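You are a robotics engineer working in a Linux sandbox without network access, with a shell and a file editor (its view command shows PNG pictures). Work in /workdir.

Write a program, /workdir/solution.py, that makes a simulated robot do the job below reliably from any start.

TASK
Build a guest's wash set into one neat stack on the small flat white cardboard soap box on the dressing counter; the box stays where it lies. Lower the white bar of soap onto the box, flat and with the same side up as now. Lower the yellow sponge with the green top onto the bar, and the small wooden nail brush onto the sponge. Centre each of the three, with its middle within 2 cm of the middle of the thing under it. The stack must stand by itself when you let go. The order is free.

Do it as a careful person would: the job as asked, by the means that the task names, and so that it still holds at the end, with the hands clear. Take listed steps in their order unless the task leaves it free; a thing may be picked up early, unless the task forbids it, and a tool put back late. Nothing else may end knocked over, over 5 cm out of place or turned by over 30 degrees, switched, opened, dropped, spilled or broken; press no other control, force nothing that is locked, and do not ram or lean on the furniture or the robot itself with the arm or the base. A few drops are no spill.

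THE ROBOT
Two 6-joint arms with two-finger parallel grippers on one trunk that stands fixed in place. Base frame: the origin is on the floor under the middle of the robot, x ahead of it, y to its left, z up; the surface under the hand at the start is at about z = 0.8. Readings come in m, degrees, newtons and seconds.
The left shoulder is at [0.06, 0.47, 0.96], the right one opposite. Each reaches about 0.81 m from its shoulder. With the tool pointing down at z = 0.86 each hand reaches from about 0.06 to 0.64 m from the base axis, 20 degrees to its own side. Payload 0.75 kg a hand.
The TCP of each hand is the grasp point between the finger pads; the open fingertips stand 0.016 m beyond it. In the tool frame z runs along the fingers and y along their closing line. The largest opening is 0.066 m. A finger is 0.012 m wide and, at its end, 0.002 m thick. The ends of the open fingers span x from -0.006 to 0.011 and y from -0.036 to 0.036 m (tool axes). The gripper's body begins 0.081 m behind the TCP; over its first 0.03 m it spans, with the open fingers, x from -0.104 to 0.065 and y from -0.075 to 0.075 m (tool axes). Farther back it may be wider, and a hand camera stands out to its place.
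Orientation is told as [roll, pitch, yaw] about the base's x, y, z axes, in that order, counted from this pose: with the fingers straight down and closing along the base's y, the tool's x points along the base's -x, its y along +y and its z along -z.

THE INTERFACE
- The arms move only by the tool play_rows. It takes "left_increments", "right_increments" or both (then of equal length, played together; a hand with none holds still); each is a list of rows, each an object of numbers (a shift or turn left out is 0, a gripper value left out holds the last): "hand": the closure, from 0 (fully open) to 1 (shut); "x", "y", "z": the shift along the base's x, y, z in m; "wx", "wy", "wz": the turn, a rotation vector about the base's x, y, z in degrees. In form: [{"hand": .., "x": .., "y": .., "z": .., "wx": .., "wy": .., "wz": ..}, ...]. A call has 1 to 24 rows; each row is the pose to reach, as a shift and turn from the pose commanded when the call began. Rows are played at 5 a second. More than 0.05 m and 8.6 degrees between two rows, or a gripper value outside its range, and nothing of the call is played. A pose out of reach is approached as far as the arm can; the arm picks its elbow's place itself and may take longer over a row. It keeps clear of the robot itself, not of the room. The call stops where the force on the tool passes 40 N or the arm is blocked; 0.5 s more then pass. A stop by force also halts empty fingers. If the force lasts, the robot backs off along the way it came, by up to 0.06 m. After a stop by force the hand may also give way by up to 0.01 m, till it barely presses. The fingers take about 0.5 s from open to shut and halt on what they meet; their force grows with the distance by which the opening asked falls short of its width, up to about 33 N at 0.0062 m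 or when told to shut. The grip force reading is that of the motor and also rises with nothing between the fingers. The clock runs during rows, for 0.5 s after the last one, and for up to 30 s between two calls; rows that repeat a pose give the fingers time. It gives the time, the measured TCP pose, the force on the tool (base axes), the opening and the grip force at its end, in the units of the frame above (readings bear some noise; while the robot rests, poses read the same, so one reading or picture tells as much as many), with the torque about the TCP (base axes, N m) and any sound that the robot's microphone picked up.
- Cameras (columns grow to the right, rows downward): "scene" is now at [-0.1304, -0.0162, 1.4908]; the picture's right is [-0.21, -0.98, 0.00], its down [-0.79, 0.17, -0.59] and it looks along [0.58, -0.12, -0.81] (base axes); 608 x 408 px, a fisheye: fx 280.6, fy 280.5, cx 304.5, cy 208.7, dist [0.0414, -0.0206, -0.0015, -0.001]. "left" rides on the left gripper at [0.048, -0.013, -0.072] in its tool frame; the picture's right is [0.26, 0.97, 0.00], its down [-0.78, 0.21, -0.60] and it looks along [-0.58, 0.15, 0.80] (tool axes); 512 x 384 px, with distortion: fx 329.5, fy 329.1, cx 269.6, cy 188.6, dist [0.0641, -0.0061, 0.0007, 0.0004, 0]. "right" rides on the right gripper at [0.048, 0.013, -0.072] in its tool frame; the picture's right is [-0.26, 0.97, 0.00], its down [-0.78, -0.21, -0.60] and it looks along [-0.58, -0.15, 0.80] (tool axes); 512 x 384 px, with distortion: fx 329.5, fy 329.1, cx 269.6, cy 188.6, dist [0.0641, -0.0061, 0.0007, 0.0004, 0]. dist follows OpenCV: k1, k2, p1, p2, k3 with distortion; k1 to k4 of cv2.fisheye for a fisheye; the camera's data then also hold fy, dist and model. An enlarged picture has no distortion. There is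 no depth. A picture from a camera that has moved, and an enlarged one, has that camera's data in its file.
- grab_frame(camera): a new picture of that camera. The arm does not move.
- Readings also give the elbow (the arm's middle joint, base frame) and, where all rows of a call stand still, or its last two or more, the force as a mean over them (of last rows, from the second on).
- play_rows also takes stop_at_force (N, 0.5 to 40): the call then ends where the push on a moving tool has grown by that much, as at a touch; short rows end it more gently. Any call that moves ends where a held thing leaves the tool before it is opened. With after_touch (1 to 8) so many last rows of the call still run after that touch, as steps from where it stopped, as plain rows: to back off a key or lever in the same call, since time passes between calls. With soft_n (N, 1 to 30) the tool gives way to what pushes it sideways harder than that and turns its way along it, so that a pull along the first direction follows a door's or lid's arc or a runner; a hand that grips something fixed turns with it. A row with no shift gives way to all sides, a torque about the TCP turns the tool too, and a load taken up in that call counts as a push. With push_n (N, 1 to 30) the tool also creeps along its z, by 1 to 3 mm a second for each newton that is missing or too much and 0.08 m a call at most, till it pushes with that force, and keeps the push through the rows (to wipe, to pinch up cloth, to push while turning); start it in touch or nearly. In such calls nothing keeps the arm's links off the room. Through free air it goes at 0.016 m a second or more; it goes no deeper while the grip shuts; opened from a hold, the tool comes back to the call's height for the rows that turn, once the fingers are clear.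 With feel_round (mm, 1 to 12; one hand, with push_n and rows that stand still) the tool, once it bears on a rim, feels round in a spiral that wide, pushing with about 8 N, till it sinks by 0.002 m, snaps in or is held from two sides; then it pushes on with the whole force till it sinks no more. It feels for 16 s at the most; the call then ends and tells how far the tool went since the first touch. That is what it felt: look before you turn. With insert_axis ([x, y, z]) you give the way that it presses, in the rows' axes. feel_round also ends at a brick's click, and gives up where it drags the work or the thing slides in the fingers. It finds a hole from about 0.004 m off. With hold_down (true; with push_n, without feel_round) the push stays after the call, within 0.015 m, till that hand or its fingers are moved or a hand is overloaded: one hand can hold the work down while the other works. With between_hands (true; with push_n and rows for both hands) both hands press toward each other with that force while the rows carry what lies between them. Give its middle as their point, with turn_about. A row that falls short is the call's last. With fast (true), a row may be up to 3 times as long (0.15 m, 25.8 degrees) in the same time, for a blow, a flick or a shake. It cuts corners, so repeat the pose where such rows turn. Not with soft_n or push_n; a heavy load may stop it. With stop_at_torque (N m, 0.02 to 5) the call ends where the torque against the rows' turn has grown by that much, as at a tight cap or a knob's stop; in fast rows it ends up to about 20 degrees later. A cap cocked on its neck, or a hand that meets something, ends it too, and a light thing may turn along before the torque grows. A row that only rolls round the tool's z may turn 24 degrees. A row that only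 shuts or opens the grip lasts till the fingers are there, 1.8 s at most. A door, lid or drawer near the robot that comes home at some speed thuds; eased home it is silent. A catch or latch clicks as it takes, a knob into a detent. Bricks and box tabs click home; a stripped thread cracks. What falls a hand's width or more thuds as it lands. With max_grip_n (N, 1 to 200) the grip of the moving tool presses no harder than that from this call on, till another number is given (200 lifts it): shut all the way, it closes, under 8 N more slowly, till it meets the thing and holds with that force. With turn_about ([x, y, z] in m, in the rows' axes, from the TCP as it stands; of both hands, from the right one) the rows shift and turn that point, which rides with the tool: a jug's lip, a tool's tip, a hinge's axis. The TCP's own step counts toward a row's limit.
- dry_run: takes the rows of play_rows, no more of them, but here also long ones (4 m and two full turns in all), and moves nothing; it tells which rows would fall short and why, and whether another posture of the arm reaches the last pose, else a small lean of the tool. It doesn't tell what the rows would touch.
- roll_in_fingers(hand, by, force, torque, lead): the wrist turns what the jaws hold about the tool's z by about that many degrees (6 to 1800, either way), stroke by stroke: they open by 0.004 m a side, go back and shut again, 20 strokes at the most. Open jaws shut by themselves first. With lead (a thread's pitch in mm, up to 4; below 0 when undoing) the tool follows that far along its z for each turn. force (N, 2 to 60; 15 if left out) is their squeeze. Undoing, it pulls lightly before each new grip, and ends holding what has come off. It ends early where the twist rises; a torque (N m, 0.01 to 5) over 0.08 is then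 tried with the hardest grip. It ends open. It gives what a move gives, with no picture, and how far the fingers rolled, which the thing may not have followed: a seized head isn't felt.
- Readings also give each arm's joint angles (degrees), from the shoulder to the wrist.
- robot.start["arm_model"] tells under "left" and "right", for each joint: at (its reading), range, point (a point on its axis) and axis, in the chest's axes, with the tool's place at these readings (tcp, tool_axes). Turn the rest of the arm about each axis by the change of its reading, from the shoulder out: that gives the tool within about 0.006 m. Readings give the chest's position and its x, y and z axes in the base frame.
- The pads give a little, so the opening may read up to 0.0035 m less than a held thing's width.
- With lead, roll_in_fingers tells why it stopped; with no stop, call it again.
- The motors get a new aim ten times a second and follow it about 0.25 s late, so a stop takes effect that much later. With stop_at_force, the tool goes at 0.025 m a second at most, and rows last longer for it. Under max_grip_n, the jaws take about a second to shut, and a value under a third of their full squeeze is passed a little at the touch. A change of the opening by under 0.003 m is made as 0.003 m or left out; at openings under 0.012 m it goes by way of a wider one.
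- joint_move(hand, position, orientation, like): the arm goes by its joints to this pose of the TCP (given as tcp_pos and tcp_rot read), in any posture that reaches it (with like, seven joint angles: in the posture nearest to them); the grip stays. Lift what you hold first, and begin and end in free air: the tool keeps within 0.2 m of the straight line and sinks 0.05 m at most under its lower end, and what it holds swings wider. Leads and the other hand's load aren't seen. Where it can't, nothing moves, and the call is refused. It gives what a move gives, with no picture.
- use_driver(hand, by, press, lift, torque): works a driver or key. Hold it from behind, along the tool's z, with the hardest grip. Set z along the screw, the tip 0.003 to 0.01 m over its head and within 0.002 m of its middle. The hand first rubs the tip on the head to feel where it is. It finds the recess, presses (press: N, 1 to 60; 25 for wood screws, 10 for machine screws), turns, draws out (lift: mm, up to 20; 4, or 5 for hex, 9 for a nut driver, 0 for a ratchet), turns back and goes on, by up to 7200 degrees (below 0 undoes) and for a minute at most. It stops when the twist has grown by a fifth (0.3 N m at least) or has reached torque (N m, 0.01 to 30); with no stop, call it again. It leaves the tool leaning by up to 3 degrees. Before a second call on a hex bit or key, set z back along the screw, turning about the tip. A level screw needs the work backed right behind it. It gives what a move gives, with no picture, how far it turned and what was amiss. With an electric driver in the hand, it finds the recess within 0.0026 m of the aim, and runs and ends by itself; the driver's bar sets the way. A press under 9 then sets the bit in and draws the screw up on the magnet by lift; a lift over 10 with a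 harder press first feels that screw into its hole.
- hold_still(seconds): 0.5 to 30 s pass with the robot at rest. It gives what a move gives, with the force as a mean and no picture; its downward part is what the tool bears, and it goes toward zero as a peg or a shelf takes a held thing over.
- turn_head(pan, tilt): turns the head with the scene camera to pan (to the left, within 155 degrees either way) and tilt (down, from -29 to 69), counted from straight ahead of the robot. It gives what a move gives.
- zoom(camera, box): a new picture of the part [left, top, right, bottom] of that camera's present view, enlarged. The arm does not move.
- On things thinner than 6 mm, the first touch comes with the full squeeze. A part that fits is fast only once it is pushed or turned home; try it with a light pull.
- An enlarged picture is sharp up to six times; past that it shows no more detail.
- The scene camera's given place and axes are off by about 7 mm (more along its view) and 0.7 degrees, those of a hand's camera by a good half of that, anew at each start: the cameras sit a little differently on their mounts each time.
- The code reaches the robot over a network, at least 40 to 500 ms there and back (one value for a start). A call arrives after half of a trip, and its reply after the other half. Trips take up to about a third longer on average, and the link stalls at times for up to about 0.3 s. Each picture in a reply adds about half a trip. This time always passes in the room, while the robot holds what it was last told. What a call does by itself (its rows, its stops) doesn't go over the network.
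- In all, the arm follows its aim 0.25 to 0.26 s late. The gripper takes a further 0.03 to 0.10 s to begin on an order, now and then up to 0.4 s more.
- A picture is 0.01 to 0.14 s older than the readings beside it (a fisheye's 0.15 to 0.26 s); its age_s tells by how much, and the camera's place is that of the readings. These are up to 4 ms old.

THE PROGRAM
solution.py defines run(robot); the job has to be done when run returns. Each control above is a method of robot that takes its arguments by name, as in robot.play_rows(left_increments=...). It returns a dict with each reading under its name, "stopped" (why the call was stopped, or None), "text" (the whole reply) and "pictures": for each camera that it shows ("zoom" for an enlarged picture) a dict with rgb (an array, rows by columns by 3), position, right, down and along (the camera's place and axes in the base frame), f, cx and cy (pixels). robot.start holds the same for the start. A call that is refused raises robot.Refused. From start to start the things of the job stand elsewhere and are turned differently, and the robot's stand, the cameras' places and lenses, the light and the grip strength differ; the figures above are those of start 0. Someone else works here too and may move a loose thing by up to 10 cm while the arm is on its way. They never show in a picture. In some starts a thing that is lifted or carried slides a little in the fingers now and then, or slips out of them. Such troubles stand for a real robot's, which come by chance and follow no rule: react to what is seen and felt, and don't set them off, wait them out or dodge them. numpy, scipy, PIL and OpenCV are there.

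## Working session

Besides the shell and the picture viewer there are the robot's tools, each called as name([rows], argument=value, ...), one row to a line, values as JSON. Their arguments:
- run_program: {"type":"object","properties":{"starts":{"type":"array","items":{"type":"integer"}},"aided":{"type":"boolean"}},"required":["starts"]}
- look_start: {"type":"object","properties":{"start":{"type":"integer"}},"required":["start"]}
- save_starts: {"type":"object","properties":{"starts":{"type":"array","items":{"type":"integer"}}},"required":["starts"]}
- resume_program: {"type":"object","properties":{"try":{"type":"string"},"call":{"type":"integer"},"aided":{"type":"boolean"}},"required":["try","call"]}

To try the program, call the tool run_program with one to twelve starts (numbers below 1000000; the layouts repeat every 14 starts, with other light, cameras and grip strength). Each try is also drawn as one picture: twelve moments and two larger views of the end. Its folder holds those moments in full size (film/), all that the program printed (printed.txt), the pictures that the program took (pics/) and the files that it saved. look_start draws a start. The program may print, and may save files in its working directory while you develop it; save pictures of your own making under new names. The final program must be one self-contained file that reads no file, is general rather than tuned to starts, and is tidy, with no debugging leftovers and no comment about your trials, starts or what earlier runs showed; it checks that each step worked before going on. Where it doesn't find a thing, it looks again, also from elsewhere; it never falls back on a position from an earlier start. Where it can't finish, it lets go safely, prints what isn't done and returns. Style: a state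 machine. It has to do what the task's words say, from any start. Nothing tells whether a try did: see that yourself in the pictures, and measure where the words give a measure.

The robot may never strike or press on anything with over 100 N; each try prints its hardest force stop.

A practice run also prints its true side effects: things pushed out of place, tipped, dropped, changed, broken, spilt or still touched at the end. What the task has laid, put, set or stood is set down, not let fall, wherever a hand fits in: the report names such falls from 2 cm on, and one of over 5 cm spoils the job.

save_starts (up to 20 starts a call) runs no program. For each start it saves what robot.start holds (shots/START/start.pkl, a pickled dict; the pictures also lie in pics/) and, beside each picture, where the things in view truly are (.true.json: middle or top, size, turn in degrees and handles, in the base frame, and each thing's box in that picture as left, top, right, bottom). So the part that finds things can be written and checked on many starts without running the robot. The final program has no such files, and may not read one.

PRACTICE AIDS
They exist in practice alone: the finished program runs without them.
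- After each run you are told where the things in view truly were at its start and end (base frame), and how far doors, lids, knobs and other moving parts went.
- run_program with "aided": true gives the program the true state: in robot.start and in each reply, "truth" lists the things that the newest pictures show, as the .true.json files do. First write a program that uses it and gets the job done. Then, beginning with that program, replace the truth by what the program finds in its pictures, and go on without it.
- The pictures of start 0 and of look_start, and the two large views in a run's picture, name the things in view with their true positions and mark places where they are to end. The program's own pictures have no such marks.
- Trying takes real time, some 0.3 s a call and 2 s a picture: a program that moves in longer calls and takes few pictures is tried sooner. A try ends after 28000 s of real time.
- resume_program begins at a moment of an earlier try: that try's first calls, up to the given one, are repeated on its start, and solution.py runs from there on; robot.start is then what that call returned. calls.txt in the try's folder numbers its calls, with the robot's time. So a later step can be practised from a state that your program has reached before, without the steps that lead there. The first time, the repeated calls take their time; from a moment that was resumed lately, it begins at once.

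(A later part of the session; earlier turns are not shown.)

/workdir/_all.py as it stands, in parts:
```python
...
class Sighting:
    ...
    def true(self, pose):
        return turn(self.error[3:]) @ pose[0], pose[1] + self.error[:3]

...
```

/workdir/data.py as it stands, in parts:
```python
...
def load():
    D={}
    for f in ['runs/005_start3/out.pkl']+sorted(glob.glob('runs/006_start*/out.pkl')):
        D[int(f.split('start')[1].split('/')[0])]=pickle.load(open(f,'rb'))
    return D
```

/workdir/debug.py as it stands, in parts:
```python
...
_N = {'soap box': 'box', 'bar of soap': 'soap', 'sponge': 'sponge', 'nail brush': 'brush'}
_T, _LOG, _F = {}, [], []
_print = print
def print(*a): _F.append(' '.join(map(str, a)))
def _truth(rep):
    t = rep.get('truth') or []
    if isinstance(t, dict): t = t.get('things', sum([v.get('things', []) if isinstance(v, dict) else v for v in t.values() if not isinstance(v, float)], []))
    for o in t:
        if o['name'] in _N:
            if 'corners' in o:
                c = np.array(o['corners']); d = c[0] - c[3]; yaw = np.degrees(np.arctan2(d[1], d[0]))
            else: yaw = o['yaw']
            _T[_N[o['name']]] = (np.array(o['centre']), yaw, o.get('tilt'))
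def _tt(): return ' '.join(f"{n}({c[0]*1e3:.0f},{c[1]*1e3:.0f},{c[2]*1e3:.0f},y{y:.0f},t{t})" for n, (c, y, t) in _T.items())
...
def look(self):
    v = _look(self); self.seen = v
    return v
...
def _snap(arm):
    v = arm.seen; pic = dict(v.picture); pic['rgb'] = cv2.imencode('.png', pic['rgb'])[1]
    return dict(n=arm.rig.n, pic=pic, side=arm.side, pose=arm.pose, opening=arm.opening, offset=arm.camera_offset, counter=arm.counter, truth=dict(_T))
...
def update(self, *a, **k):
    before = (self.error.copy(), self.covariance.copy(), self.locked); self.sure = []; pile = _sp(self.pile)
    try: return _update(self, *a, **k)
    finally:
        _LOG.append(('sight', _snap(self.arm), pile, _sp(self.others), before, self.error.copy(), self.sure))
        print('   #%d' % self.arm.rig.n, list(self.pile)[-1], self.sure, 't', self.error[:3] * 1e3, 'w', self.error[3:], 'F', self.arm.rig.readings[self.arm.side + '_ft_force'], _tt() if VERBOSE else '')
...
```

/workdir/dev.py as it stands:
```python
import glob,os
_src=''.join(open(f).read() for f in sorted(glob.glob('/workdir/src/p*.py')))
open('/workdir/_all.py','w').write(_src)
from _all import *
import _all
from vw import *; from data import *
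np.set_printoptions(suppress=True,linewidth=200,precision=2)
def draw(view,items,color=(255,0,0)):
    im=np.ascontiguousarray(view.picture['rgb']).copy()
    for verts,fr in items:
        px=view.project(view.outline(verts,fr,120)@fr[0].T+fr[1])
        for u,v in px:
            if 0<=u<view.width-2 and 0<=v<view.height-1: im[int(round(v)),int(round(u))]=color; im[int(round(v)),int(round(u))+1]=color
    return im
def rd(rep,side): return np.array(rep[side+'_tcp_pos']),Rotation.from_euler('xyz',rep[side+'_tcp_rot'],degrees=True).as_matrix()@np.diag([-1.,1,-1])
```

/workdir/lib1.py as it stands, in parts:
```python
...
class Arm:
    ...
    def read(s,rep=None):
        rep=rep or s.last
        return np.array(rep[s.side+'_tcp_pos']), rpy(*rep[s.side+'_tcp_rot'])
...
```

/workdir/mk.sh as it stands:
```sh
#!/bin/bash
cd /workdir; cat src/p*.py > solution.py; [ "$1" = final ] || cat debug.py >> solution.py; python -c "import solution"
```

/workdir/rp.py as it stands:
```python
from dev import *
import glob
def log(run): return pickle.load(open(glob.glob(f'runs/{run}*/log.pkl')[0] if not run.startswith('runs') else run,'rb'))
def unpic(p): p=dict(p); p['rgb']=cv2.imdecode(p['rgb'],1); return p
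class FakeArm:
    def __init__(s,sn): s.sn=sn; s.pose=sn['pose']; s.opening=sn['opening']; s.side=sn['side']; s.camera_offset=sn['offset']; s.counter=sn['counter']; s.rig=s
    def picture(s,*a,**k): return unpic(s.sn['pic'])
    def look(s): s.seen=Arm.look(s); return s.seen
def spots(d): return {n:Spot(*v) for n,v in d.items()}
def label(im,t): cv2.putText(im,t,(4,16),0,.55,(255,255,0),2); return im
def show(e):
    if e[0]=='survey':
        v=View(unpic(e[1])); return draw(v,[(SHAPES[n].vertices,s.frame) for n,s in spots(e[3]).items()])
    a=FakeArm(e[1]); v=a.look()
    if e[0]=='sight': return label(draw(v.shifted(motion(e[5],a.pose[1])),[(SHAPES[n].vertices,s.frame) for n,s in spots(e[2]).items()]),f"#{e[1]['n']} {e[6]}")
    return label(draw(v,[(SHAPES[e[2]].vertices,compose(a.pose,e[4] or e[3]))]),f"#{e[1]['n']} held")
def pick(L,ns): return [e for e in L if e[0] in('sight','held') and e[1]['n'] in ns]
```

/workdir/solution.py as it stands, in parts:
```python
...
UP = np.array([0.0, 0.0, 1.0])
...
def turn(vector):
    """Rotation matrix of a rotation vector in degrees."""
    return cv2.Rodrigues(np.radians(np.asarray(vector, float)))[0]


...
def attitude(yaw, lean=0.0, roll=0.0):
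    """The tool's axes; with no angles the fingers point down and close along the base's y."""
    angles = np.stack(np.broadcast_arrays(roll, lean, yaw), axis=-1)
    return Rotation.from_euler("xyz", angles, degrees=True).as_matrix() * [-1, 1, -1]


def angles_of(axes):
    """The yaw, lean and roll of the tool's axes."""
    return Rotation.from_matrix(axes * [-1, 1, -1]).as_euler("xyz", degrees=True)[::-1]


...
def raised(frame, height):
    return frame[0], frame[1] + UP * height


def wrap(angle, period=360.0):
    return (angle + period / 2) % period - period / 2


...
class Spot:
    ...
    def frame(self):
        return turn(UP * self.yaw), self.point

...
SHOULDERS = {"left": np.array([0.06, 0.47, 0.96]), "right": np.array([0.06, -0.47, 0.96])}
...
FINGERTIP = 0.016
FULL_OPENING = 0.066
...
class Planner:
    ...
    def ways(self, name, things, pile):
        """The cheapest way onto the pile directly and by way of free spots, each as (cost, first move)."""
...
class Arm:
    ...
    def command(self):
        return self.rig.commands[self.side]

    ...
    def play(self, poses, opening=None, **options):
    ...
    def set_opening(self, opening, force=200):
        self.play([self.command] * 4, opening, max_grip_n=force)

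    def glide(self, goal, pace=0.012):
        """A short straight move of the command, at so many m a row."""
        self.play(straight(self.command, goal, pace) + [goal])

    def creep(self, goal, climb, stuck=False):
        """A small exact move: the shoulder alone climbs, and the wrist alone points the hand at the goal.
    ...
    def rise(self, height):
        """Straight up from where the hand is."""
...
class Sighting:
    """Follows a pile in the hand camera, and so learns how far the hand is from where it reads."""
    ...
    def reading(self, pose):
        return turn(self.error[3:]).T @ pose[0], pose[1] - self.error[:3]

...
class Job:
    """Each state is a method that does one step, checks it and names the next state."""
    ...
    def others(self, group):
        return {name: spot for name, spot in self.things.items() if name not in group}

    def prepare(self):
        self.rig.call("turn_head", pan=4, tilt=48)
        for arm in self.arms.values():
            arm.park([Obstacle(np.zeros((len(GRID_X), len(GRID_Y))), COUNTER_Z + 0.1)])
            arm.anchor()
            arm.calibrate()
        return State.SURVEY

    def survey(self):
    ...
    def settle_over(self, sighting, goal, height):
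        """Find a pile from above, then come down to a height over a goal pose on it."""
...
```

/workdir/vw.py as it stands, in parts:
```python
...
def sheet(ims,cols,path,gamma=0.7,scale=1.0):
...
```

```bash
cd /workdir && for s in 6 5 3; do grep -E "@@|unroll|deep|Trouble" runs/010_start$s/log.txt | cut -c1-170; done
```

```text
  @ unroll post[  0.2  -2.  -11.3] roll -0.2 yaw -0.6 conf [1.0] true [359. 146. 816.]
  @ deep post[ -0.1  -0.5 -11.1] roll 0.3 yaw 0.2 conf [1.0] true [359. 146. 816.]
  @@ depth 10 force 3 width 0.0551 0.0551 slid -2 down [-0.3 -0.4  0.2] true [358. 146. 816.]
  @@ open 0.0659 rise -0:0 1:0 4:0 8:0 15:0 20:0 25:0 moved [0. 0. 0.]
  @ unroll post[  4.4  -1.8 -25.2] roll -2.1 yaw 0.2 conf [1.0] true [357. 150. 816.]
  @ deep post[  0.8  -1.7 -23.7] roll -2.2 yaw -0.9 conf [1.0] true [358. 150. 816.]
  @@ depth 10 force 6 width 0.0535 0.0535 slid -0 down [ 0.2 -1.1 -0.1] true [358. 148. 816.]
  @@ open 0.0659 rise 0:0 0:0 3:1 7:0 14:0 19:1 24:1 moved [-1.  0.  1.]
  @ unroll post[ -1.5  -2.8 -10. ] roll 0.2 yaw 1.4 conf [0.84] true [354. 116. 817.]
  @ deep post[ -1.3  -2.1 -12.7] roll 0.5 yaw 0.8 conf [0.68] true [354. 115. 819.]
  @@ depth 14 force 3 width 0.0562 0.0529 slid -1 down [-0.1 -0.3 -0.5] true [353. 116. 819.]
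  @@ open 0.0659 rise -0:0 0:0 2:1 8:6 11:8 17:14 23:20 27:24 moved [ 2. -1. 24.]
  @ deep post[ -1.7  -0.9 -15.2] roll 0.3 yaw -0.3 conf [0.54] true [351. 115. 822.]
  @@ depth 14 force 6 width 0.0513 0.0459 slid 1 down [ 0.7  0.2 -0.9] true [350. 115. 822.]
  @@ open 0.0659 rise -0:0 0:0 0:0 7:0 13:0 18:-1 23:-1 27:-1 moved [ 1.  3. -1.]
    step(s, 0, 0, -depth * 1e-3, 'deep')
    raise Trouble(f"the {list(self.pile)[-1]} is not where it was")
<run_path>.Trouble: the sponge is not where it was
  @ unroll post[ -3.3   0.1 -27.6] roll 2.0 yaw 1.1 conf [1.0] true [361. 108. 816.]
  @ deep post[ -1.   -0.2 -28.2] roll 1.8 yaw 0.6 conf [0.98] true [361. 108. 816.]
  @@ depth 10 force 3 width 0.0582 0.0582 slid 0 down [ 0.3 -0.1 -0.7] true [361. 108. 816.]
  @@ open 0.0659 rise 0:0 0:0 0:0 5:1 11:0 18:0 23:0 moved [0. 0. 0.]
  @ unroll post[  0.1   0.3 -10.7] roll 0.2 yaw 0.2 conf [1.0] true [360. 109. 816.]
  @ deep post[  0.5  -0.2 -11.1] roll 0.0 yaw -0.2 conf [1.0] true [360. 109. 816.]
  @@ depth 10 force 6 width 0.045 0.0424 slid -3 down [ 0.5 -0.1 -1. ] true [361. 109. 816.]
  @@ open 0.0659 rise -0:0 0:0 0:0 1:0 6:0 13:1 19:0 25:0 moved [0. 0. 0.]
  @ unroll post[ -4.1  -0.2 -27.9] roll 2.8 yaw 1.6 conf [0.98] true [362. 118. 816.]
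  @ deep post[ -1.2  -0.3 -28.2] roll 2.4 yaw -0.9 conf [1.0] true [363. 119. 816.]
  @@ depth 14 force 3 width 0.0582 0.0582 slid 0 down [-0.7  1.1 -1.1] true [362. 120. 816.]
  @@ open 0.0659 rise -1:0 -0:0 0:0 5:0 10:0 19:0 25:1 32:2 moved [-1.  2.  2.]
  @ unroll post[  0.7   0.3 -10.9] roll -0.3 yaw 0.5 conf [0.98] true [360. 118. 816.]
  @ deep post[ -0.9  -0.1 -15.1] roll -0.1 yaw 0.7 conf [1.0] true [360. 119. 816.]
  @@ depth 14 force 6 width 0.0502 0.049 slid -2 down [ 0.9 -0.5 -0.2] true [361. 119. 816.]
  @@ open 0.0659 rise -0:0 -0:0 1:0 4:0 10:0 17:3 23:6 28:9 moved [0. 6. 9.]
  @ deep post[ -4.5  -0.5 -18.3] roll 0.9 yaw -1.3 conf [0.57] true [362. 120. 816.]
  @@ depth 18 force 3 width 0.0586 0.0586 slid 0 down [-0.3  0.  -1. ] true [362. 120. 816.]
  @@ open 0.0659 rise 0:0 0:0 1:0 3:0 12:0 17:0 23:0 30:0 moved [0. 0. 0.]
  @ unroll post[ -1.6   0.4 -11.8] roll -0.3 yaw 0.8 conf [1.0] true [361. 122. 816.]
  @ deep post[  0.4  -0.8 -18. ] roll -0.6 yaw 0.1 conf [1.0] true [361. 122. 816.]
  @@ depth 18 force 6 width 0.0525 0.0498 slid -1 down [-1.   0.8 -1.2] true [360. 123. 816.]
  @@ open 0.0658 rise 0:0 0:0 1:0 5:0 12:0 19:3 25:6 29:10 34:15 moved [ 1.  3. 15.]
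  @ deep post[ -0.7   0.  -25.6] roll 0.6 yaw -1.9 conf [1.0] true [361. 123. 816.]
  @@ depth 24 force 3 width 0.0565 0.0565 slid 0 down [ 0.2  0.  -1.8] true [361. 123. 816.]
  @@ open 0.0654 rise -0:0 -1:0 -1:0 1:0 8:2 17:0 23:1 29:3 35:6 41:9 moved [-1. -7.  9.]
    step(s, 0, 0, -depth * 1e-3, 'deep')
    raise Trouble(f"the {list(self.pile)[-1]} is not where it was")
<run_path>.Trouble: the sponge is not where it was
  @ unroll post[  2.5  -0.2 -14.1] roll 0.1 yaw 0.2 conf [1.0] true [404.  25. 816.]
  @ deep post[  1.6  -0.1 -13.6] roll 0.1 yaw -1.0 conf [1.0] true [405.  25. 816.]
  @@ depth 10 force 3 width 0.0574 0.0574 slid -1 down [ 0.3 -0.8 -0.3] true [405.  25. 816.]
  @@ open 0.0661 rise 0:0 0:0 0:0 0:0 7:0 12:0 17:3 20:5 28:10 moved [-1.  3. 10.]
  @ deep post[-3.6  7.4 10. ] roll 1.8 yaw 2.5 conf [0.97] true [405.  30. 816.]
  @@ depth 10 force 6 width 0.0006 0.0006 slid -24 down [ 0.1 -0.3 -1. ] true [405.  30. 816.]
  @@ open 0.0661 rise 0:0 2:0 2:0 2:0 5:0 10:0 18:0 23:0 moved [0. 0. 0.]
  @ unroll post[  1.8  -0.4 -13.8] roll 0.3 yaw -0.1 conf [1.0] true [405.  27. 816.]
  @ deep post[  0.2   0.2 -13.4] roll 0.3 yaw -0.1 conf [1.0] true [405.  27. 816.]
  @@ depth 14 force 3 width 0.0583 0.0528 slid -1 down [-0.3  0.2 -0.2] true [404.  27. 816.]
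  @@ open 0.0658 rise 0:0 0:0 -0:0 3:0 7:0 11:0 18:4 27:8 moved [ 1. -6.  8.]
  @ deep post[ -1.1  -1.  -13.4] roll 0.7 yaw -0.9 conf [0.62] true [402.  26. 816.]
  @@ depth 14 force 6 width 0.0487 0.0461 slid -2 down [ 0.4 -0.2 -1.1] true [402.  26. 816.]
  @@ open 0.0661 rise -0:0 -1:0 -0:0 0:0 5:0 10:0 15:2 18:3 27:8 moved [ 1. -7.  8.]
  @ deep post[ -2.5  -0.1 -21. ] roll 0.4 yaw -1.0 conf [1.0] true [400.  27. 816.]
  @@ depth 18 force 3 width 0.0583 0.0583 slid 0 down [ 0.4  0.2 -0.7] true [400.  28. 816.]
  @@ open 0.0661 rise -0:0 0:0 0:0 1:0 5:0 10:0 14:0 18:0 26:0 31:0 moved [0. 1. 0.]
  @ unroll post[  3.2  -0.3 -30. ] roll -1.8 yaw -0.5 conf [1.0] true [400.  37. 816.]
  @ deep post[  1.3  -0.3 -29.9] roll -1.8 yaw -2.8 conf [0.85] true [402.  38. 816.]
  @@ depth 18 force 6 width 0.0516 0.0516 slid 0 down [ 0.1  0.8 -0.4] true [401.  39. 816.]
  @@ open 0.0655 rise 0:0 0:0 0:0 1:0 8:0 11:0 17:0 20:0 26:0 36:0 moved [0. 1. 0.]
  @ unroll post[  1.6  -0.3 -13. ] roll 0.0 yaw -0.5 conf [1.0] true [403.  38. 816.]
  @ deep post[ -1.6   0.6 -22.2] roll 0.0 yaw 0.1 conf [1.0] true [403.  38. 816.]
  @@ depth 24 force 3 width 0.0594 0.0545 slid -0 down [ 0.4 -0.1 -0.2] true [404.  38. 816.]
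  @@ open 0.0661 rise -0:0 -0:0 0:0 0:0 5:0 14:0 19:0 24:1 29:4 34:6 42:11 moved [ 0. -8. 11.]
  @ deep post[  1.6   0.4 -24.8] roll -0.2 yaw -1.6 conf [0.96] true [403.  39. 816.]
  @@ depth 24 force 6 width 0.0528 0.0528 slid 0 down [ 0.7  0.  -0.7] true [403.  39. 816.]
  @@ open 0.0658 rise -0:0 -0:0 0:0 1:0 6:0 10:0 18:0 23:0 30:0 35:0 41:0 moved [0. 0. 0.]
```

```bash
cd /workdir && cat > t1.py <<'E'
from rp import *
ims=[]
L=log('010_start5')
S=[e for e in L if e[0] in('sight','pic')]
for i,e in enumerate(S):
    if e[0]=='sight' and S[i-1][0]=='pic' and e[1]['truth']['sponge'][0][2]>0.8165: ims.append(label(unpic(e[1]['pic'])['rgb'].copy(),f"#{e[1]['n']} {e[1]['truth']['sponge'][0][2]}"))
L=log('009_start5')
S=[e for e in L if e[0]=='sight' and e[1]['truth']['sponge'][0][2]>0.83]
ims+=[label(unpic(e[1]['pic'])['rgb'].copy(),f"#{e[1]['n']} {e[1]['truth']['sponge'][0][2]}") for e in S[:3]]
L=log('009_start6')
S=[e for e in L if e[0]=='sight' and e[1]['truth']['sponge'][0][2]>0.83]
ims+=[label(unpic(e[1]['pic'])['rgb'].copy(),f"#{e[1]['n']} {e[1]['truth']['sponge'][0][2]}") for e in S[:2]]
L=log('010_start5')
ims+=[unpic(e[1]['pic'])['rgb'] for e in L if e[0]=='pic'][6:9]
sheet(ims[:9],3,'v/a.png',0.6)
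print([e[4]['text'] for e in L if e[0]=='call'][30])
E
python t1.py
```

```text
clock: 34.2
left_tcp_pos: [0.3638, 0.1093, 0.8223]
left_tcp_rot: [0.5, 23.4, -3.0]
left_ft_force: [18.0, -17.6, -4.9]
left_moment: [0.31, 0.27, -0.08]
left_gripper_width: 0.0659
left_grip_force: 0.0
left_joint angles: [43.8, 45.6, 0.0, 68.3, 14.7, 84.7, 36.8]
left_elbow: [0.245, 0.2929, 1.1272]
right_tcp_pos: [0.2996, -0.423, 1.0372]
right_tcp_rot: [-0.6, 0.3, -43.0]
right_ft_force: [0.8, 0.6, 1.1]
right_moment: [0.01, 0.08, 0.01]
right_gripper_width: 0.0659
right_grip_force: 0.0
right_joint angles: [11.2, -21.1, 0.0, 115.8, 0.0, 86.0, 54.1]
right_elbow: [0.008, -0.48, 1.261]
left joints allow a turn about the tool's z of: [210.0, -130.0]
chest position: [-0.0001, 0.0001, 0.9599]
chest axes: [[1.0, 0.0, 0.0], [0.0, 1.0, 0.0], [0.0, 0.0, 1.0]]
head pan, tilt: [4.1, 48.0]
```

View /workdir/v/a.png

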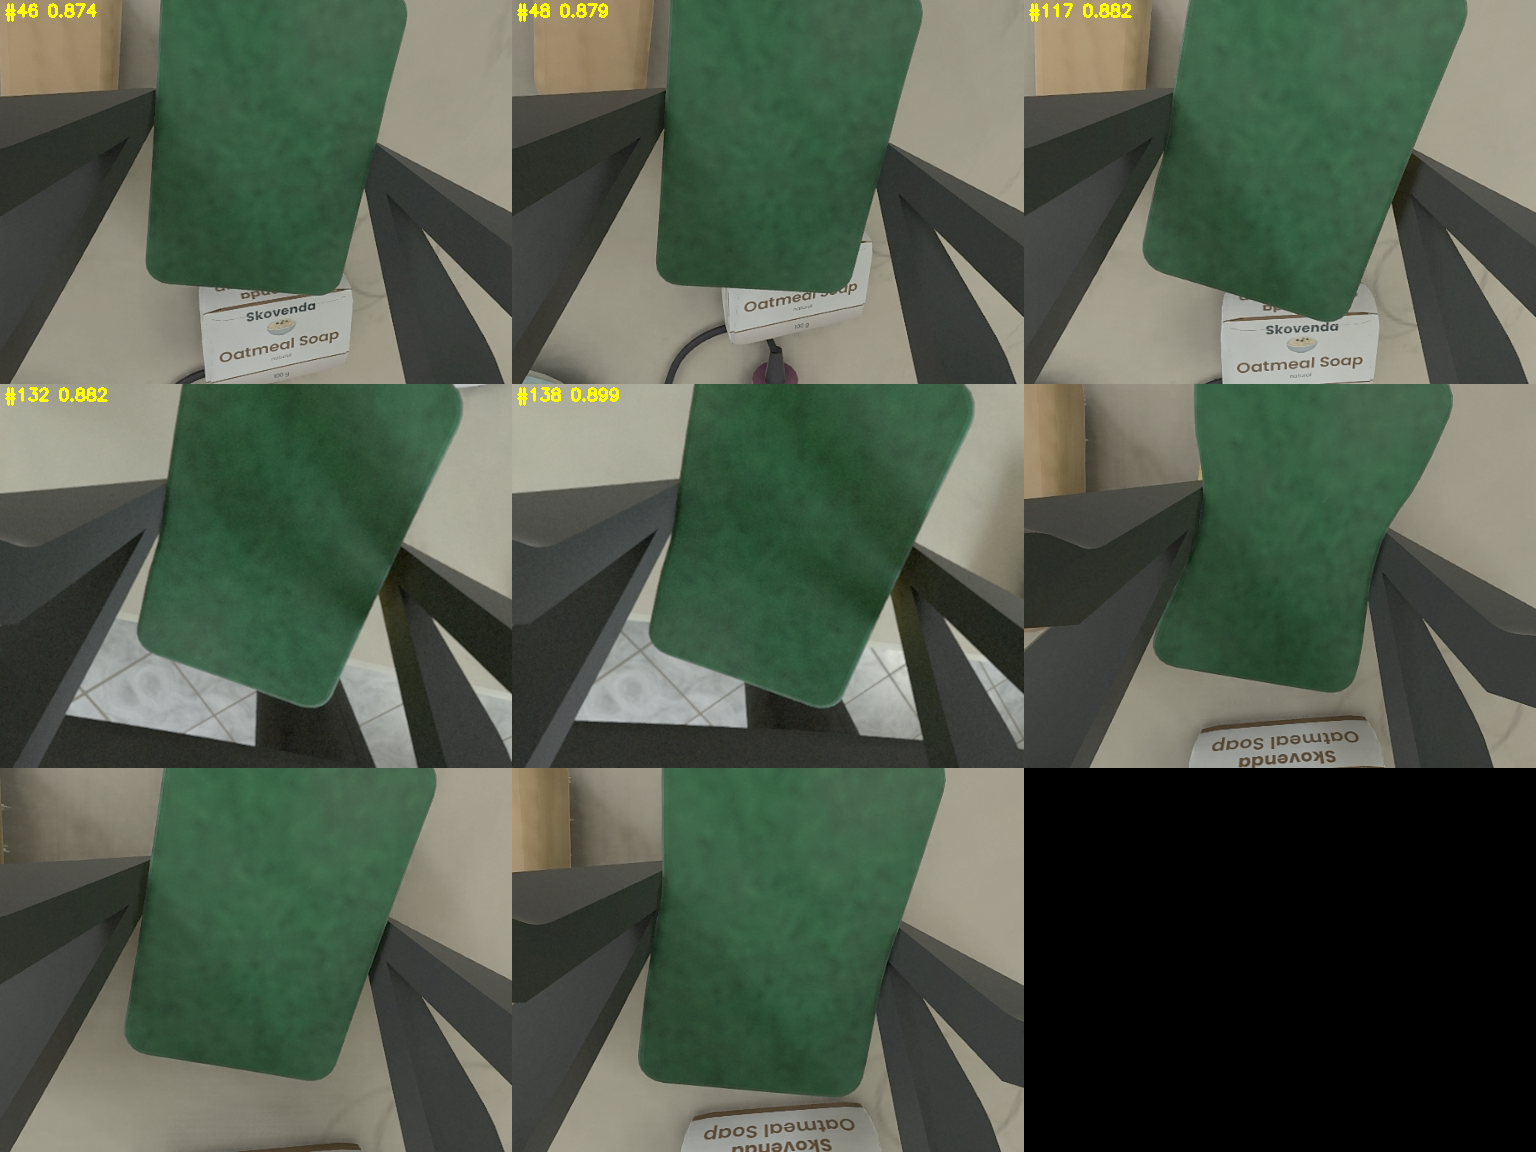

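```bash
cd /workdir && grep -nE "RELEASE|seen|MOVE|held sponge" runs/008_start3/log.txt | cut -c1-250; python - <<'E'
import json,glob
for s in (0,3,5,6):
    d=json.load(open(sorted(glob.glob(f'shots/{s}/pics/*scene*.true.json'))[0]))
    t=d if isinstance(d,list) else d.get('things',d)
    print([o for o in t if o['name']=='sponge'])
E
```

```text
3:   seen box(422,155,800,y104) soap(484,-68,800,y1) sponge(391,47,800,y1) brush(352,-103,800,y-0) | true soap(497,-85,815,y0,t0) box(433,138,817,y-76,t0) sponge(404,30,816,y0,tNone) brush(363,-120,817,y0,t0)
5:  MOVE soap right 20 (484,-68,800,y181) (460,-55,800,y285)
46:RELEASE #59 t 76.1
57:   seen box(422,155,800,y104) soap(459,-53,800,y100) sponge(391,47,800,y1) brush(352,-103,800,y-0) | true soap(472,-70,815,y101,t0) box(433,138,817,y-76,t0) sponge(404,30,816,y0,tNone) brush(363,-120,817,y0,t0)
59:  MOVE soap left 28 (459,-53,800,y100) (422,155,834,y104)
111:RELEASE #131 t 159.3
123:   seen box(424,155,800,y103) soap(420,152,834,y103) sponge(391,47,800,y1) brush(352,-103,800,y-0) | true soap(432,135,849,y105,t0) box(434,138,817,y-76,t0) sponge(404,30,816,y0,tNone) brush(363,-120,817,y0,t0)
125:  MOVE sponge left 35 (391,47,800,y181) (420,152,864,y103)
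157:   #187 held sponge w 0.0519 grip 4.4 (array([-0. , -0.3, -0.3]), array([ 0.3, -2.2,  0.2])) soap(432,135,849,y105,t0) box(434,138,817,y-76,t0) sponge(404,32,838,y1,tNone) brush(363,-120,817,y0,t0)
159:   #191 held sponge w 0.0519 grip 4.3 (array([ 0. , -0.4, -0.5]), array([ 1.7, -0.8, -0.7])) soap(432,135,849,y105,t0) box(434,138,817,y-76,t0) sponge(433,146,910,y19,tNone) brush(363,-120,817,y0,t0)
161:   #193 held sponge w 0.0519 grip 4.7 (array([-0.2, -0.3,  0.4]), array([0.3, 1.4, 0.5])) soap(432,135,849,y105,t0) box(434,138,817,y-76,t0) sponge(439,144,900,y16,tNone) brush(363,-120,817,y0,t0)
174:RELEASE #206 t 262.3
175:   #207 held sponge w 0.0522 grip 5.0 (array([ 2.2, -0.6, -4.2]), array([ 1. , -1.1,  0.3])) soap(435,136,849,y105,t11) box(434,138,817,y-76,t0) sponge(442,144,877,y19,tNone) brush(363,-120,817,y0,t0)
176:   #209 held sponge w 0.0661 grip 0.2 (array([ 4.3,  0.1, -6.3]), array([-1. , -3.9, -0.2])) soap(435,136,849,y105,t11) box(434,138,817,y-76,t0) sponge(442,144,879,y15,tNone) brush(363,-120,817,y0,t0)
185:   seen box(424,155,800,y277) soap(428,162,834,y271) sponge(428,163,864,y270) brush(352,-103,800,y-0) | true soap(435,136,849,y105,t11) box(434,138,817,y-76,t0) sponge(438,147,879,y87,tNone) brush(363,-120,817,y0,t0)
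187:  MOVE brush right 20 (352,-103,800,y-0) (340,-55,800,y270)
219:RELEASE #256 t 326.9
230:   seen box(424,154,800,y282) soap(427,162,834,y275) sponge(428,163,864,y272) brush(343,-54,800,y90) | true soap(435,136,849,y105,t11) box(434,138,817,y-76,t0) sponge(438,147,879,y87,tNone) brush(354,-71,817,y-90,t0)
232:  MOVE brush left 20 (343,-54,800,y90) (427,163,896,y452)
285:RELEASE #329 t 415.7
297:   seen box(424,155,800,y284) brush(489,184,800,y94) | true soap(433,132,849,y116,t9) box(434,138,817,y-76,t0) sponge(477,194,833,y37,tNone) brush(443,149,879,y-89,t9)
[{'name': 'sponge', 'centre': [0.364, 0.212, 0.816], 'corners': [[0.409, 0.182, 0.829], [0.409, 0.242, 0.803], [0.319, 0.242, 0.803], [0.319, 0.182, 0.803]], 'top_z': 0.832, 'box': [188, 211, 212, 246]}]
[{'name': 'sponge', 'centre': [0.404, 0.03, 0.816], 'corners': [[0.449, 0.0, 0.829], [0.449, 0.06, 0.803], [0.359, 0.06, 0.803], [0.359, 0.0, 0.803]], 'top_z': 0.832, 'box': [367, 131, 399, 167]}]
[{'name': 'sponge', 'centre': [0.361, 0.099, 0.816], 'corners': [[0.406, 0.069, 0.829], [0.406, 0.129, 0.803], [0.316, 0.129, 0.803], [0.316, 0.069, 0.803]], 'top_z': 0.832, 'box': [186, 159, 215, 195]}]
[{'name': 'sponge', 'centre': [0.358, 0.15, 0.816], 'corners': [[0.403, 0.12, 0.829], [0.403, 0.18, 0.803], [0.313, 0.18, 0.803], [0.313, 0.12, 0.803]], 'top_z': 0.832, 'box': [313, 164, 344, 199]}]
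```

```bash
cd /workdir && python - <<'E'
s=open('debug.py').read()
s=s.replace("""c = np.array(o['corners']); d = c[0] - c[3]; yaw = np.degrees(np.arctan2(d[1], d[0]))
            else: yaw = o['yaw']
            _T[_N[o['name']]] = (np.array(o['centre']), yaw, o.get('tilt'))""","""c = np.array(o['corners']); _C[:] = [c]
                ds = [a - b for i, a in enumerate(c) for b in c[:i]]
                d = min(ds, key=lambda d: abs(np.linalg.norm(d) - 0.09)); w = min(ds, key=lambda d: abs(np.linalg.norm(d) - 0.06))
                yaw = np.degrees(np.arctan2(d[1], d[0])); tilt = f"{np.degrees(np.arcsin(w[2] / np.linalg.norm(w))):.0f}/{np.degrees(np.arcsin(d[2] / np.linalg.norm(d))):.0f}^{o['top_z']*1e3:.0f}"
            else: yaw, tilt = o['yaw'], o.get('tilt')
            _T[_N[o['name']]] = (np.array(o['centre']), yaw, tilt)""").replace("_T, _LOG, _F = {}, [], []","_T, _LOG, _F, _C = {}, [], [], []")
open('debug.py','w').write(s)
E
cat > exp6.py <<'E'

def _exp(robot):
    job = Job(robot); job.prepare(); job.survey()
    move = min(job.planner.ways('sponge', job.things, job.pile), key=lambda w: w[0])[1]
    arm = job.arm = job.arms[move.side]
    print(' @@', move.side, move.lean, move.source.yaw)
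    group = {'sponge': move.source}
    F = move.source.frame[0]
    top = move.source.point + UP * 0.032
    def pose(roll, lat, h, lon=0):
        axes = attitude(move.source.yaw, move.lean, roll)
        return axes, top + F[:, 1] * lat + F[:, 0] * lon + UP * h - FINGERTIP * axes[:, 2]
    def state(s):
        axes, p = s.true(arm.pose); m = (p + FINGERTIP * axes[:, 2] - top) @ F
        return m * 1e3, angles_of(axes)[2], wrap(angles_of(axes)[0] - move.source.yaw)
    def rep(s, tag):
        s.update()
        m, r, y = state(s)
        print(f'  @ {tag} post{m} roll {r:.1f} yaw {y:.1f} conf {s.sure} true {_T["sponge"][0]*1e3}')
        return m
    def step(s, roll, lat, h, tag):
        g = s.reading(pose(roll, lat, h))
        arm.creep(g, min(0.0, g[1][2] - arm.pose[1][2]))
        return rep(s, tag)
    def shift(goal, pace=0.004):
        now = arm.pose; arm.glide((goal[0] @ now[0].T @ arm.command[0], arm.command[1] + goal[1] - now[1]), pace)
    def enter(k, depth):
        roll = 6 * (-1) ** k; sg = np.sign(roll); lat = -sg * 0.003
        s = Sighting(arm, group, job.others(group))
        job.settle_over(s, pose(roll, lat, 0), 0.025)
        step(s, roll, lat, 0.012, 'a'); step(s, roll, lat, 0.005, 'b'); step(s, roll, lat, 0.0, 'c')
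        for _ in range(3):
            if sg * step(s, roll, sg * 0.002, 0.0, 'push')[1] > 0: break
        step(s, roll, sg * 0.0015, -0.005, 'd'); step(s, roll, sg * 0.001, -0.009, 'd')
        shift(s.reading(pose(0, 0, -0.009))); rep(s, 'unroll')
        step(s, 0, 0, -depth * 1e-3, 'deep')
        return s
    for k in range(6):
        s = enter(k, 16)
        arm.set_opening(0.0, 4); arm.set_opening(FULL_OPENING)
        rep(s, 'open')
        s0 = arm.pose; c0 = _T['sponge'][0].copy(); print('  @@ TRIAL', k, state(s), arm.opening)
        for _ in range(24):
            risen = arm.pose[1][2] - s0[1][2]
            m, r, y = state(s)
            if m[2] > 9: break
            arm.creep(s0, 0.003 if risen > 0.001 else 0.006, stuck=risen < 0.001)
            m, r, y = state(s)
            if m[2] > -9: arm.look(); _LOG.append(('pic', _snap(arm), k, m, _C[0]))
            print(f"  @@ {m} r{r:.1f} y{y:.1f} sponge {(_T['sponge'][0]-c0)@F*1e3} {_T['sponge'][2]} w {arm.opening} g {arm.rig.readings[arm.side+'_grip_force']}")
        if _T['sponge'][0][2] > 0.818:
            for _ in range(5):
                arm.creep(s0, 0.008); arm.look(); _LOG.append(('pic', _snap(arm), k, state(s)[0], _C[0]))
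                print(f"  @@ + {state(s)[0]} sponge {(_T['sponge'][0]-c0)@F*1e3} {_T['sponge'][2]}")
            if _T['sponge'][0][2] > 0.818: return
_run = _exp
E
./mk.sh; cat exp6.py >> solution.py; python -c "import solution"
```

```text
(no output)
```

run_program(starts=[5,3], aided=true)

```text
start 5: the program ran to its end; ended at 62 s after 66 calls; force stops 0; side effects: sponge is still touched; picture: runs/011_start5/film.png
truly, at the start (base frame, m): bar of soap middle [0.437, -0.055, 0.815], turned 0.0 degrees; soap box middle [0.497, 0.147, 0.817], turned 102.0 degrees; sponge middle [0.361, 0.099, 0.816]; nail brush middle [0.368, 0.029, 0.817], turned 0.0 degrees; silver bangle middle [0.585, -0.135, 0.806], turned -90.0 degrees; gold ring middle [0.62, -0.02, 0.807], turned -90.0 degrees; trinket dish middle [0.62, -0.02, 0.809], turned -90.0 degrees; wide counter drawer middle [0.491, -0.19, 0.685], slid to 0.0 (shut 0.0, open 0.41); comb middle [0.64, -0.265, 0.802], turned -52.0 degrees; dryer switch middle [0.652, 0.171, 0.847], slid to -0.0 (shut 0.0, open 0.014)
truly, at the end (base frame, m): bar of soap middle [0.437, -0.055, 0.815], turned 0.0 degrees; soap box middle [0.497, 0.147, 0.817], turned 102.0 degrees; sponge middle [0.364, 0.114, 0.861]; nail brush middle [0.368, 0.029, 0.817], turned 0.0 degrees; dryer switch middle [0.652, 0.171, 0.847], slid to -0.0 (shut 0.0, open 0.014); trinket dish middle [0.62, -0.02, 0.809], turned -90.0 degrees; top middle drawer middle [0.492, 0.28, 0.667], slid to 0.0 (shut 0.0, open 0.41); silver bangle middle [0.585, -0.135, 0.806], turned -90.0 degrees; lid middle [0.625, -0.425, 0.848], turned -80.0 degrees; plum hair dryer middle [0.687, 0.227, 0.833], turned -90.0 degrees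; wide counter drawer middle [0.491, -0.19, 0.685], slid to 0.0 (shut 0.0, open 0.41); body butter jar middle [0.625, -0.425, 0.825], turned -80.0 degrees; powder brush middle [0.65, 0.39, 0.873], turned -90.0 degrees; pink hair roller middle [0.62, -0.55, 0.834], turned -90.0 degrees; pink hair roller middle [0.605, -0.615, 0.834], turned -90.0 degrees; toothbrush head middle [0.714, -0.395, 0.992], turned -90.0 degrees
truly, parts that move: wide counter drawer slides from 0 (shut) to 410 (open) mm: 0 at the start, 0 to 0 on the way, 0 at the end; dryer switch slides from 0 (shut) to 14 (open) mm: -0 at the start, -0 to -0 on the way, -0 at the end; top middle drawer slides from 0 (shut) to 410 (open) mm: 0 at the start, 0 to 0 on the way, 0 at the end

start 3: the program ran to its end; ended at 74 s after 69 calls; force stops 0; side effects: sponge is still touched; picture: runs/011_start3/film.png
truly, at the start (base frame, m): bar of soap middle [0.497, -0.085, 0.815], turned 0.0 degrees; soap box middle [0.433, 0.138, 0.817], turned -76.0 degrees; sponge middle [0.404, 0.03, 0.816]; nail brush middle [0.363, -0.12, 0.817], turned 0.0 degrees; silver bangle middle [0.585, -0.185, 0.806], turned -90.0 degrees; trinket dish middle [0.62, -0.07, 0.809], turned -90.0 degrees; comb middle [0.64, -0.315, 0.802], turned -52.0 degrees; wide counter drawer middle [0.491, -0.24, 0.685], slid to 0.0 (shut 0.0, open 0.41); lid middle [0.625, -0.475, 0.848], turned -80.0 degrees; toothbrush head middle [0.714, -0.445, 0.992], turned -90.0 degrees; cleaner start key middle [0.757, -0.22, 0.902], slid to -0.0 (shut 0.0, open 0.002); toothbrush button middle [0.7, -0.445, 0.904], slid to -0.0 (shut 0.0, open 0.002); body butter jar middle [0.625, -0.475, 0.825], turned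 -80.0 degrees; dryer switch middle [0.652, 0.121, 0.847], slid to -0.0 (shut 0.0, open 0.014)
truly, at the end (base frame, m): bar of soap middle [0.497, -0.085, 0.815], turned 0.0 degrees; soap box middle [0.433, 0.138, 0.817], turned -76.0 degrees; sponge middle [0.404, 0.025, 0.865]; nail brush middle [0.363, -0.12, 0.817], turned 0.0 degrees; trinket dish middle [0.62, -0.07, 0.809], turned -90.0 degrees; dryer switch middle [0.652, 0.121, 0.847], slid to -0.0 (shut 0.0, open 0.014); silver bangle middle [0.585, -0.185, 0.806], turned -90.0 degrees; top middle drawer middle [0.492, 0.23, 0.667], slid to 0.0 (shut 0.0, open 0.41); wide counter drawer middle [0.491, -0.24, 0.685], slid to 0.0 (shut 0.0, open 0.41); plum hair dryer middle [0.687, 0.177, 0.833], turned -90.0 degrees; lid middle [0.625, -0.475, 0.848], turned -80.0 degrees; body butter jar middle [0.625, -0.475, 0.825], turned -80.0 degrees; powder brush middle [0.65, 0.34, 0.873], turned -90.0 degrees; toothbrush head middle [0.714, -0.445, 0.992], turned -90.0 degrees; pink hair roller middle [0.62, -0.6, 0.834], turned -90.0 degrees; comb middle [0.64, -0.315, 0.802], turned -52.0 degrees
truly, parts that move: wide counter drawer slides from 0 (shut) to 410 (open) mm: 0 at the start, 0 to 0 on the way, 0 at the end; cleaner start key slides from 0 (shut) to 2 (open) mm: -0 at the start, -0 to -0 on the way, -0 at the end; toothbrush button slides from 0 (shut) to 2 (open) mm: -0 at the start, -0 to -0 on the way, -0 at the end; dryer switch slides from 0 (shut) to 14 (open) mm: -0 at the start, -0 to -0 on the way, -0 at the end; top middle drawer slides from 0 (shut) to 410 (open) mm: 0 at the start, 0 to 0 on the way, 0 at the end
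```

```bash
cd /workdir && for s in 5 3; do grep -E "@@|Trouble" runs/011_start$s/log.txt | cut -c1-150 | awk '!/\[ *-?[0-9.]+ +-?[0-9.]+ +-1[2-9]/' | head -70; done
```

```text
 @@ left 20 0.2347955305895798
  @@ TRIAL 0 (array([ -1.1,   0.2, -27.4]), np.float64(2.471395534397658), np.float64(-0.4485915230455362)) 0.0656
  @@ [ -0.4  -0.6 -22.7] r2.1 y-0.6 sponge [0. 0. 0.] 23/0^832 w 0.0656 g 0.0
  @@ [ -1.5   0.5 -11.5] r2.2 y-0.4 sponge [-1.  1.  1.] 23/0^833 w 0.0656 g 0.0
  @@ [-0.9 -0.2 -8.9] r2.0 y-0.5 sponge [-1.  0.  1.] 22/0^834 w 0.0656 g 0.1
  @@ [ 0.  -1.1 -3.8] r1.5 y-0.8 sponge [-1.  0.  1.] 21/0^834 w 0.0656 g 0.0
  @@ [-0.6 -0.4 -0.2] r1.4 y-1.2 sponge [1. 1. 2.] 18/1^837 w 0.0656 g 0.1
  @@ [-1.5  0.6  2.3] r1.7 y-0.7 sponge [0. 3. 4.] -15/1^840 w 0.0656 g 0.1
  @@ [-1.   0.1  6.8] r1.3 y-0.9 sponge [0. 4. 6.] 12/2^844 w 0.0656 g 0.0
  @@ [-1.3  0.3  7.2] r1.4 y-0.9 sponge [0. 4. 6.] -11/2^845 w 0.0656 g 0.1
  @@ [-0.2 -0.2 12.2] r1.0 y-1.1 sponge [0. 5. 9.] 6/2^850 w 0.0656 g 0.0
  @@ + [-0.6 -0.2 19.6] sponge [ 0.  5. 15.] 5/3^857
  @@ + [-1.3  0.3 27.3] sponge [-2.  6. 23.] 4/4^865
  @@ + [-0.9 -0.  34.8] sponge [-1.  6. 30.] -5/4^872
  @@ + [ 0.3 -0.9 44.2] sponge [ 0.  6. 38.] 2/3^881
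  @@ + [ 0.1 -0.7 51.2] sponge [ 0.  5. 45.] -4/3^888
 @@ left 10 180.17645467558114
  @@ TRIAL 0 (array([  0.2,   0.9, -15.7]), np.float64(-0.46110062517704964), np.float64(-1.0843354199627413)) 0.0661
  @@ [-0.9  2.3 -9.2] r-0.1 y-0.9 sponge [0. 1. 0.] 23/0^832 w 0.0661 g 0.0
  @@ [-1.   2.9 -4.8] r0.2 y-0.7 sponge [0. 1. 0.] 23/0^832 w 0.0661 g 0.1
  @@ [ 1.2  0.4 -4.8] r-0.4 y-1.4 sponge [0. 0. 0.] 13/9^832 w 0.0661 g 0.1
  @@ [ 0.4  0.2 -1.9] r-0.4 y-1.0 sponge [ 2. -0.  1.] 22/0^833 w 0.0661 g 0.0
  @@ [-0.2  0.4  2. ] r-0.2 y-0.8 sponge [1. 2. 3.] -18/-1^837 w 0.0661 g 0.0
  @@ [-0.2  0.9  3.6] r-0.1 y-0.7 sponge [1. 2. 4.] 17/-1^839 w 0.0661 g 0.0
  @@ [0.  1.7 6.6] r0.2 y-1.1 sponge [1. 4. 5.] 13/-2^843 w 0.0661 g 0.2
  @@ [0.7 0.7 8.1] r-0.0 y-1.2 sponge [1. 3. 6.] -13/-3^844 w 0.0661 g 0.1
  @@ [-0.2  1.8 14.3] r0.5 y-0.6 sponge [0. 6. 9.] 6/-3^851 w 0.0661 g 0.0
  @@ + [-1.2  2.  22. ] sponge [-1.  7. 17.] -6/-3^859
  @@ + [-0.1  0.2 28.2] sponge [ 0.  5. 23.] -6/-3^865
  @@ + [-0.9  2.1 38.8] sponge [ 0.  7. 34.] 5/-3^876
  @@ + [ 0.4  0.1 42.6] sponge [ 1.  5. 38.] -5/-3^880
  @@ + [-0.7  2.1 53.5] sponge [ 0.  7. 49.] -5/-4^891
```

```bash
cd /workdir && cat > t1.py <<'E'
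from rp import *
ims=[]
for r in ('011_start5','011_start3'):
    L=log(r)
    P=[e for e in L if e[0]=='pic']
    for e in [P[1],P[3],P[6],P[-1]]:
        ims.append(label(unpic(e[1]['pic'])['rgb'].copy(),f"#{e[1]['n']} {e[3]}"))
    print(P[0][4]*1e3, P[-1][4]*1e3, P[-1][1]['pose'][1])
sheet(ims,4,'v/a.png',0.6,0.9)
E
python t1.py
```

```text
[[410. 137. 805.]
 [320. 142. 805.]
 [317.  82. 829.]
 [406.  76. 829.]] [[409.  82. 861.]
 [408. 147. 857.]
 [319. 146. 862.]
 [320.  81. 866.]] [0.37 0.11 0.9 ]
[[450.  60. 804.]
 [360.  63. 804.]
 [358.   3. 829.]
 [448.   0. 829.]] [[451.  -5. 865.]
 [446.  60. 871.]
 [357.  54. 865.]
 [362. -10. 859.]] [0.4  0.03 0.9 ]
```

View /workdir/v/a.png

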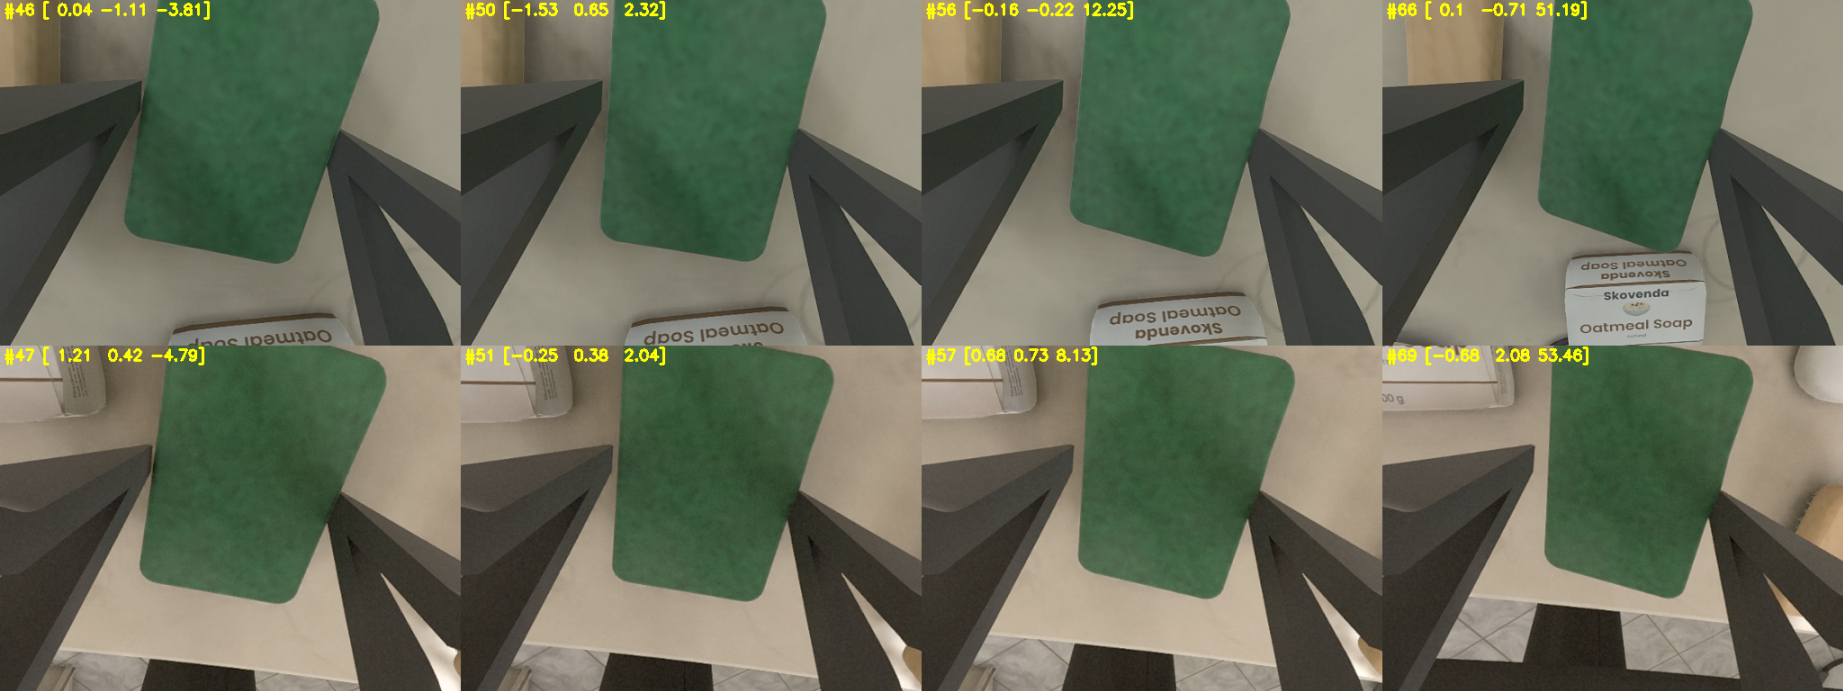

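```bash
cd /workdir && python - <<'E'
s=open('debug.py').read()
a=s.index("                ds = [a - b"); b=s.index("            else: yaw, tilt")
s=s[:a]+"""                d = min([a - b for i, a in enumerate(c) for b in c[:i]], key=lambda d: abs(np.linalg.norm(d) - 0.09))
                yaw = np.degrees(np.arctan2(d[1], d[0])); tilt = f"+{(o['top_z'] - o['centre'][2]) * 1e3 - 16:.0f}"
"""+s[b:]
open('debug.py','w').write(s)
s=open('exp6.py').read()
s=s[:s.index("    def enter(k, depth):")]+'''    def enter(depth, lon):
        sg = np.sign(F[:, 1] @ (top - SHOULDERS[arm.side])); roll = 7 * sg; lat = -sg * 0.003
        s = Sighting(arm, group, job.others(group))
        job.settle_over(s, pose(roll, lat, 0, lon), 0.025)
        def st(roll, lat, h, tag):
            g = s.reading(pose(roll, lat, h, lon))
            arm.creep(g, min(0.0, g[1][2] - arm.pose[1][2]))
            return rep(s, tag)
        st(roll, lat, 0.012, 'a'); st(roll, lat, 0.005, 'b'); st(roll, lat, 0.0, 'c')
        for _ in range(3):
            if sg * st(roll, sg * 0.002, 0.0, 'push')[1] > 0: break
        st(roll, sg * 0.0015, -0.005, 'd'); st(roll, sg * 0.001, -0.010, 'd')
        shift(s.reading(pose(0, 0, -0.012, lon))); rep(s, 'unroll')
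        st(0, 0, -depth * 1e-3, 'deep'); st(0, 0, -depth * 1e-3, 'deep')
        return s
    def hooked(): return _T['sponge'][0][2] > 0.8185
    def down(z):
        for _ in range(12):
            arm.creep(start, max(-0.008, min(0, z - 0.001 - arm.pose[1][2])))
            if arm.pose[1][2] < z + 0.0005: break
    rng = np.random.default_rng(int(abs(top[1]) * 1e5)); first = rng.integers(4)
    for k in range(12):
        q = [(0.061, 200), (0.0, 6), (0.057, 200), (0.0, 12)][(k + first) % 4]
        lon = rng.uniform(-0.008, 0.008)
        s = enter(25, lon); start = arm.pose; m, r, y = state(s)
        arm.set_opening(*q); w = arm.opening
        arm.rise(0.012); z = _T['sponge'][0][2] - (arm.pose[1][2] - start[1][2]); down(start[1][2])
        w2, g = arm.opening, arm.rig.readings[arm.side + '_grip_force']
        arm.set_opening(FULL_OPENING); c0 = _T['sponge'][0].copy(); s0 = arm.pose; out = []
        for _ in range(14):
            risen = arm.pose[1][2] - s0[1][2]
            if state(s)[0][2] > 10: break
            arm.creep(s0, 0.008, stuck=risen < 0.002); out.append(f"{state(s)[0][2]:.0f}:{(_T['sponge'][0][2]-c0[2])*1e3:.0f}")
        print(f"  @@ q{q} at{m} r{r:.1f} w {w} {w2} g{g} slid {z*1e3-816:.0f}", *out[-5:], (_T['sponge'][0] - c0) @ F * 1e3, 'HOOK' if hooked() else '')
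        for method in ('fast', 'along', 'twist', 'shake', 'shake'):
            if not hooked(): break
            if method != 'shake': down(start[1][2] + 0.012); arm.rise(0.001)
            c = arm.command
            if method == 'fast': arm.play([raised(c, 0.045)] * 3, fast=True)
            if method == 'along': arm.glide((c[0], c[1] + F[:, 0] * 0.02)); arm.rise(0.025)
            if method == 'twist': arm.glide((turn(UP * 12) @ c[0], c[1])); arm.glide((turn(UP * -12) @ c[0], c[1])); arm.glide(c); arm.rise(0.025)
            if method == 'shake': arm.play([raised(c, 0.06), raised(c, 0.0)] * 3 + [c], fast=True)
            print('  @@   ', method, (_T['sponge'][0] - c0) @ F * 1e3, 'still' if hooked() else 'FREE')
        if hooked(): return
        arm.rise(0.01)
_run = _exp
'''
open('exp7.py','w').write(s)
E
./mk.sh; cat exp7.py >> solution.py; python -c "import solution"
```

```text
(no output)
```

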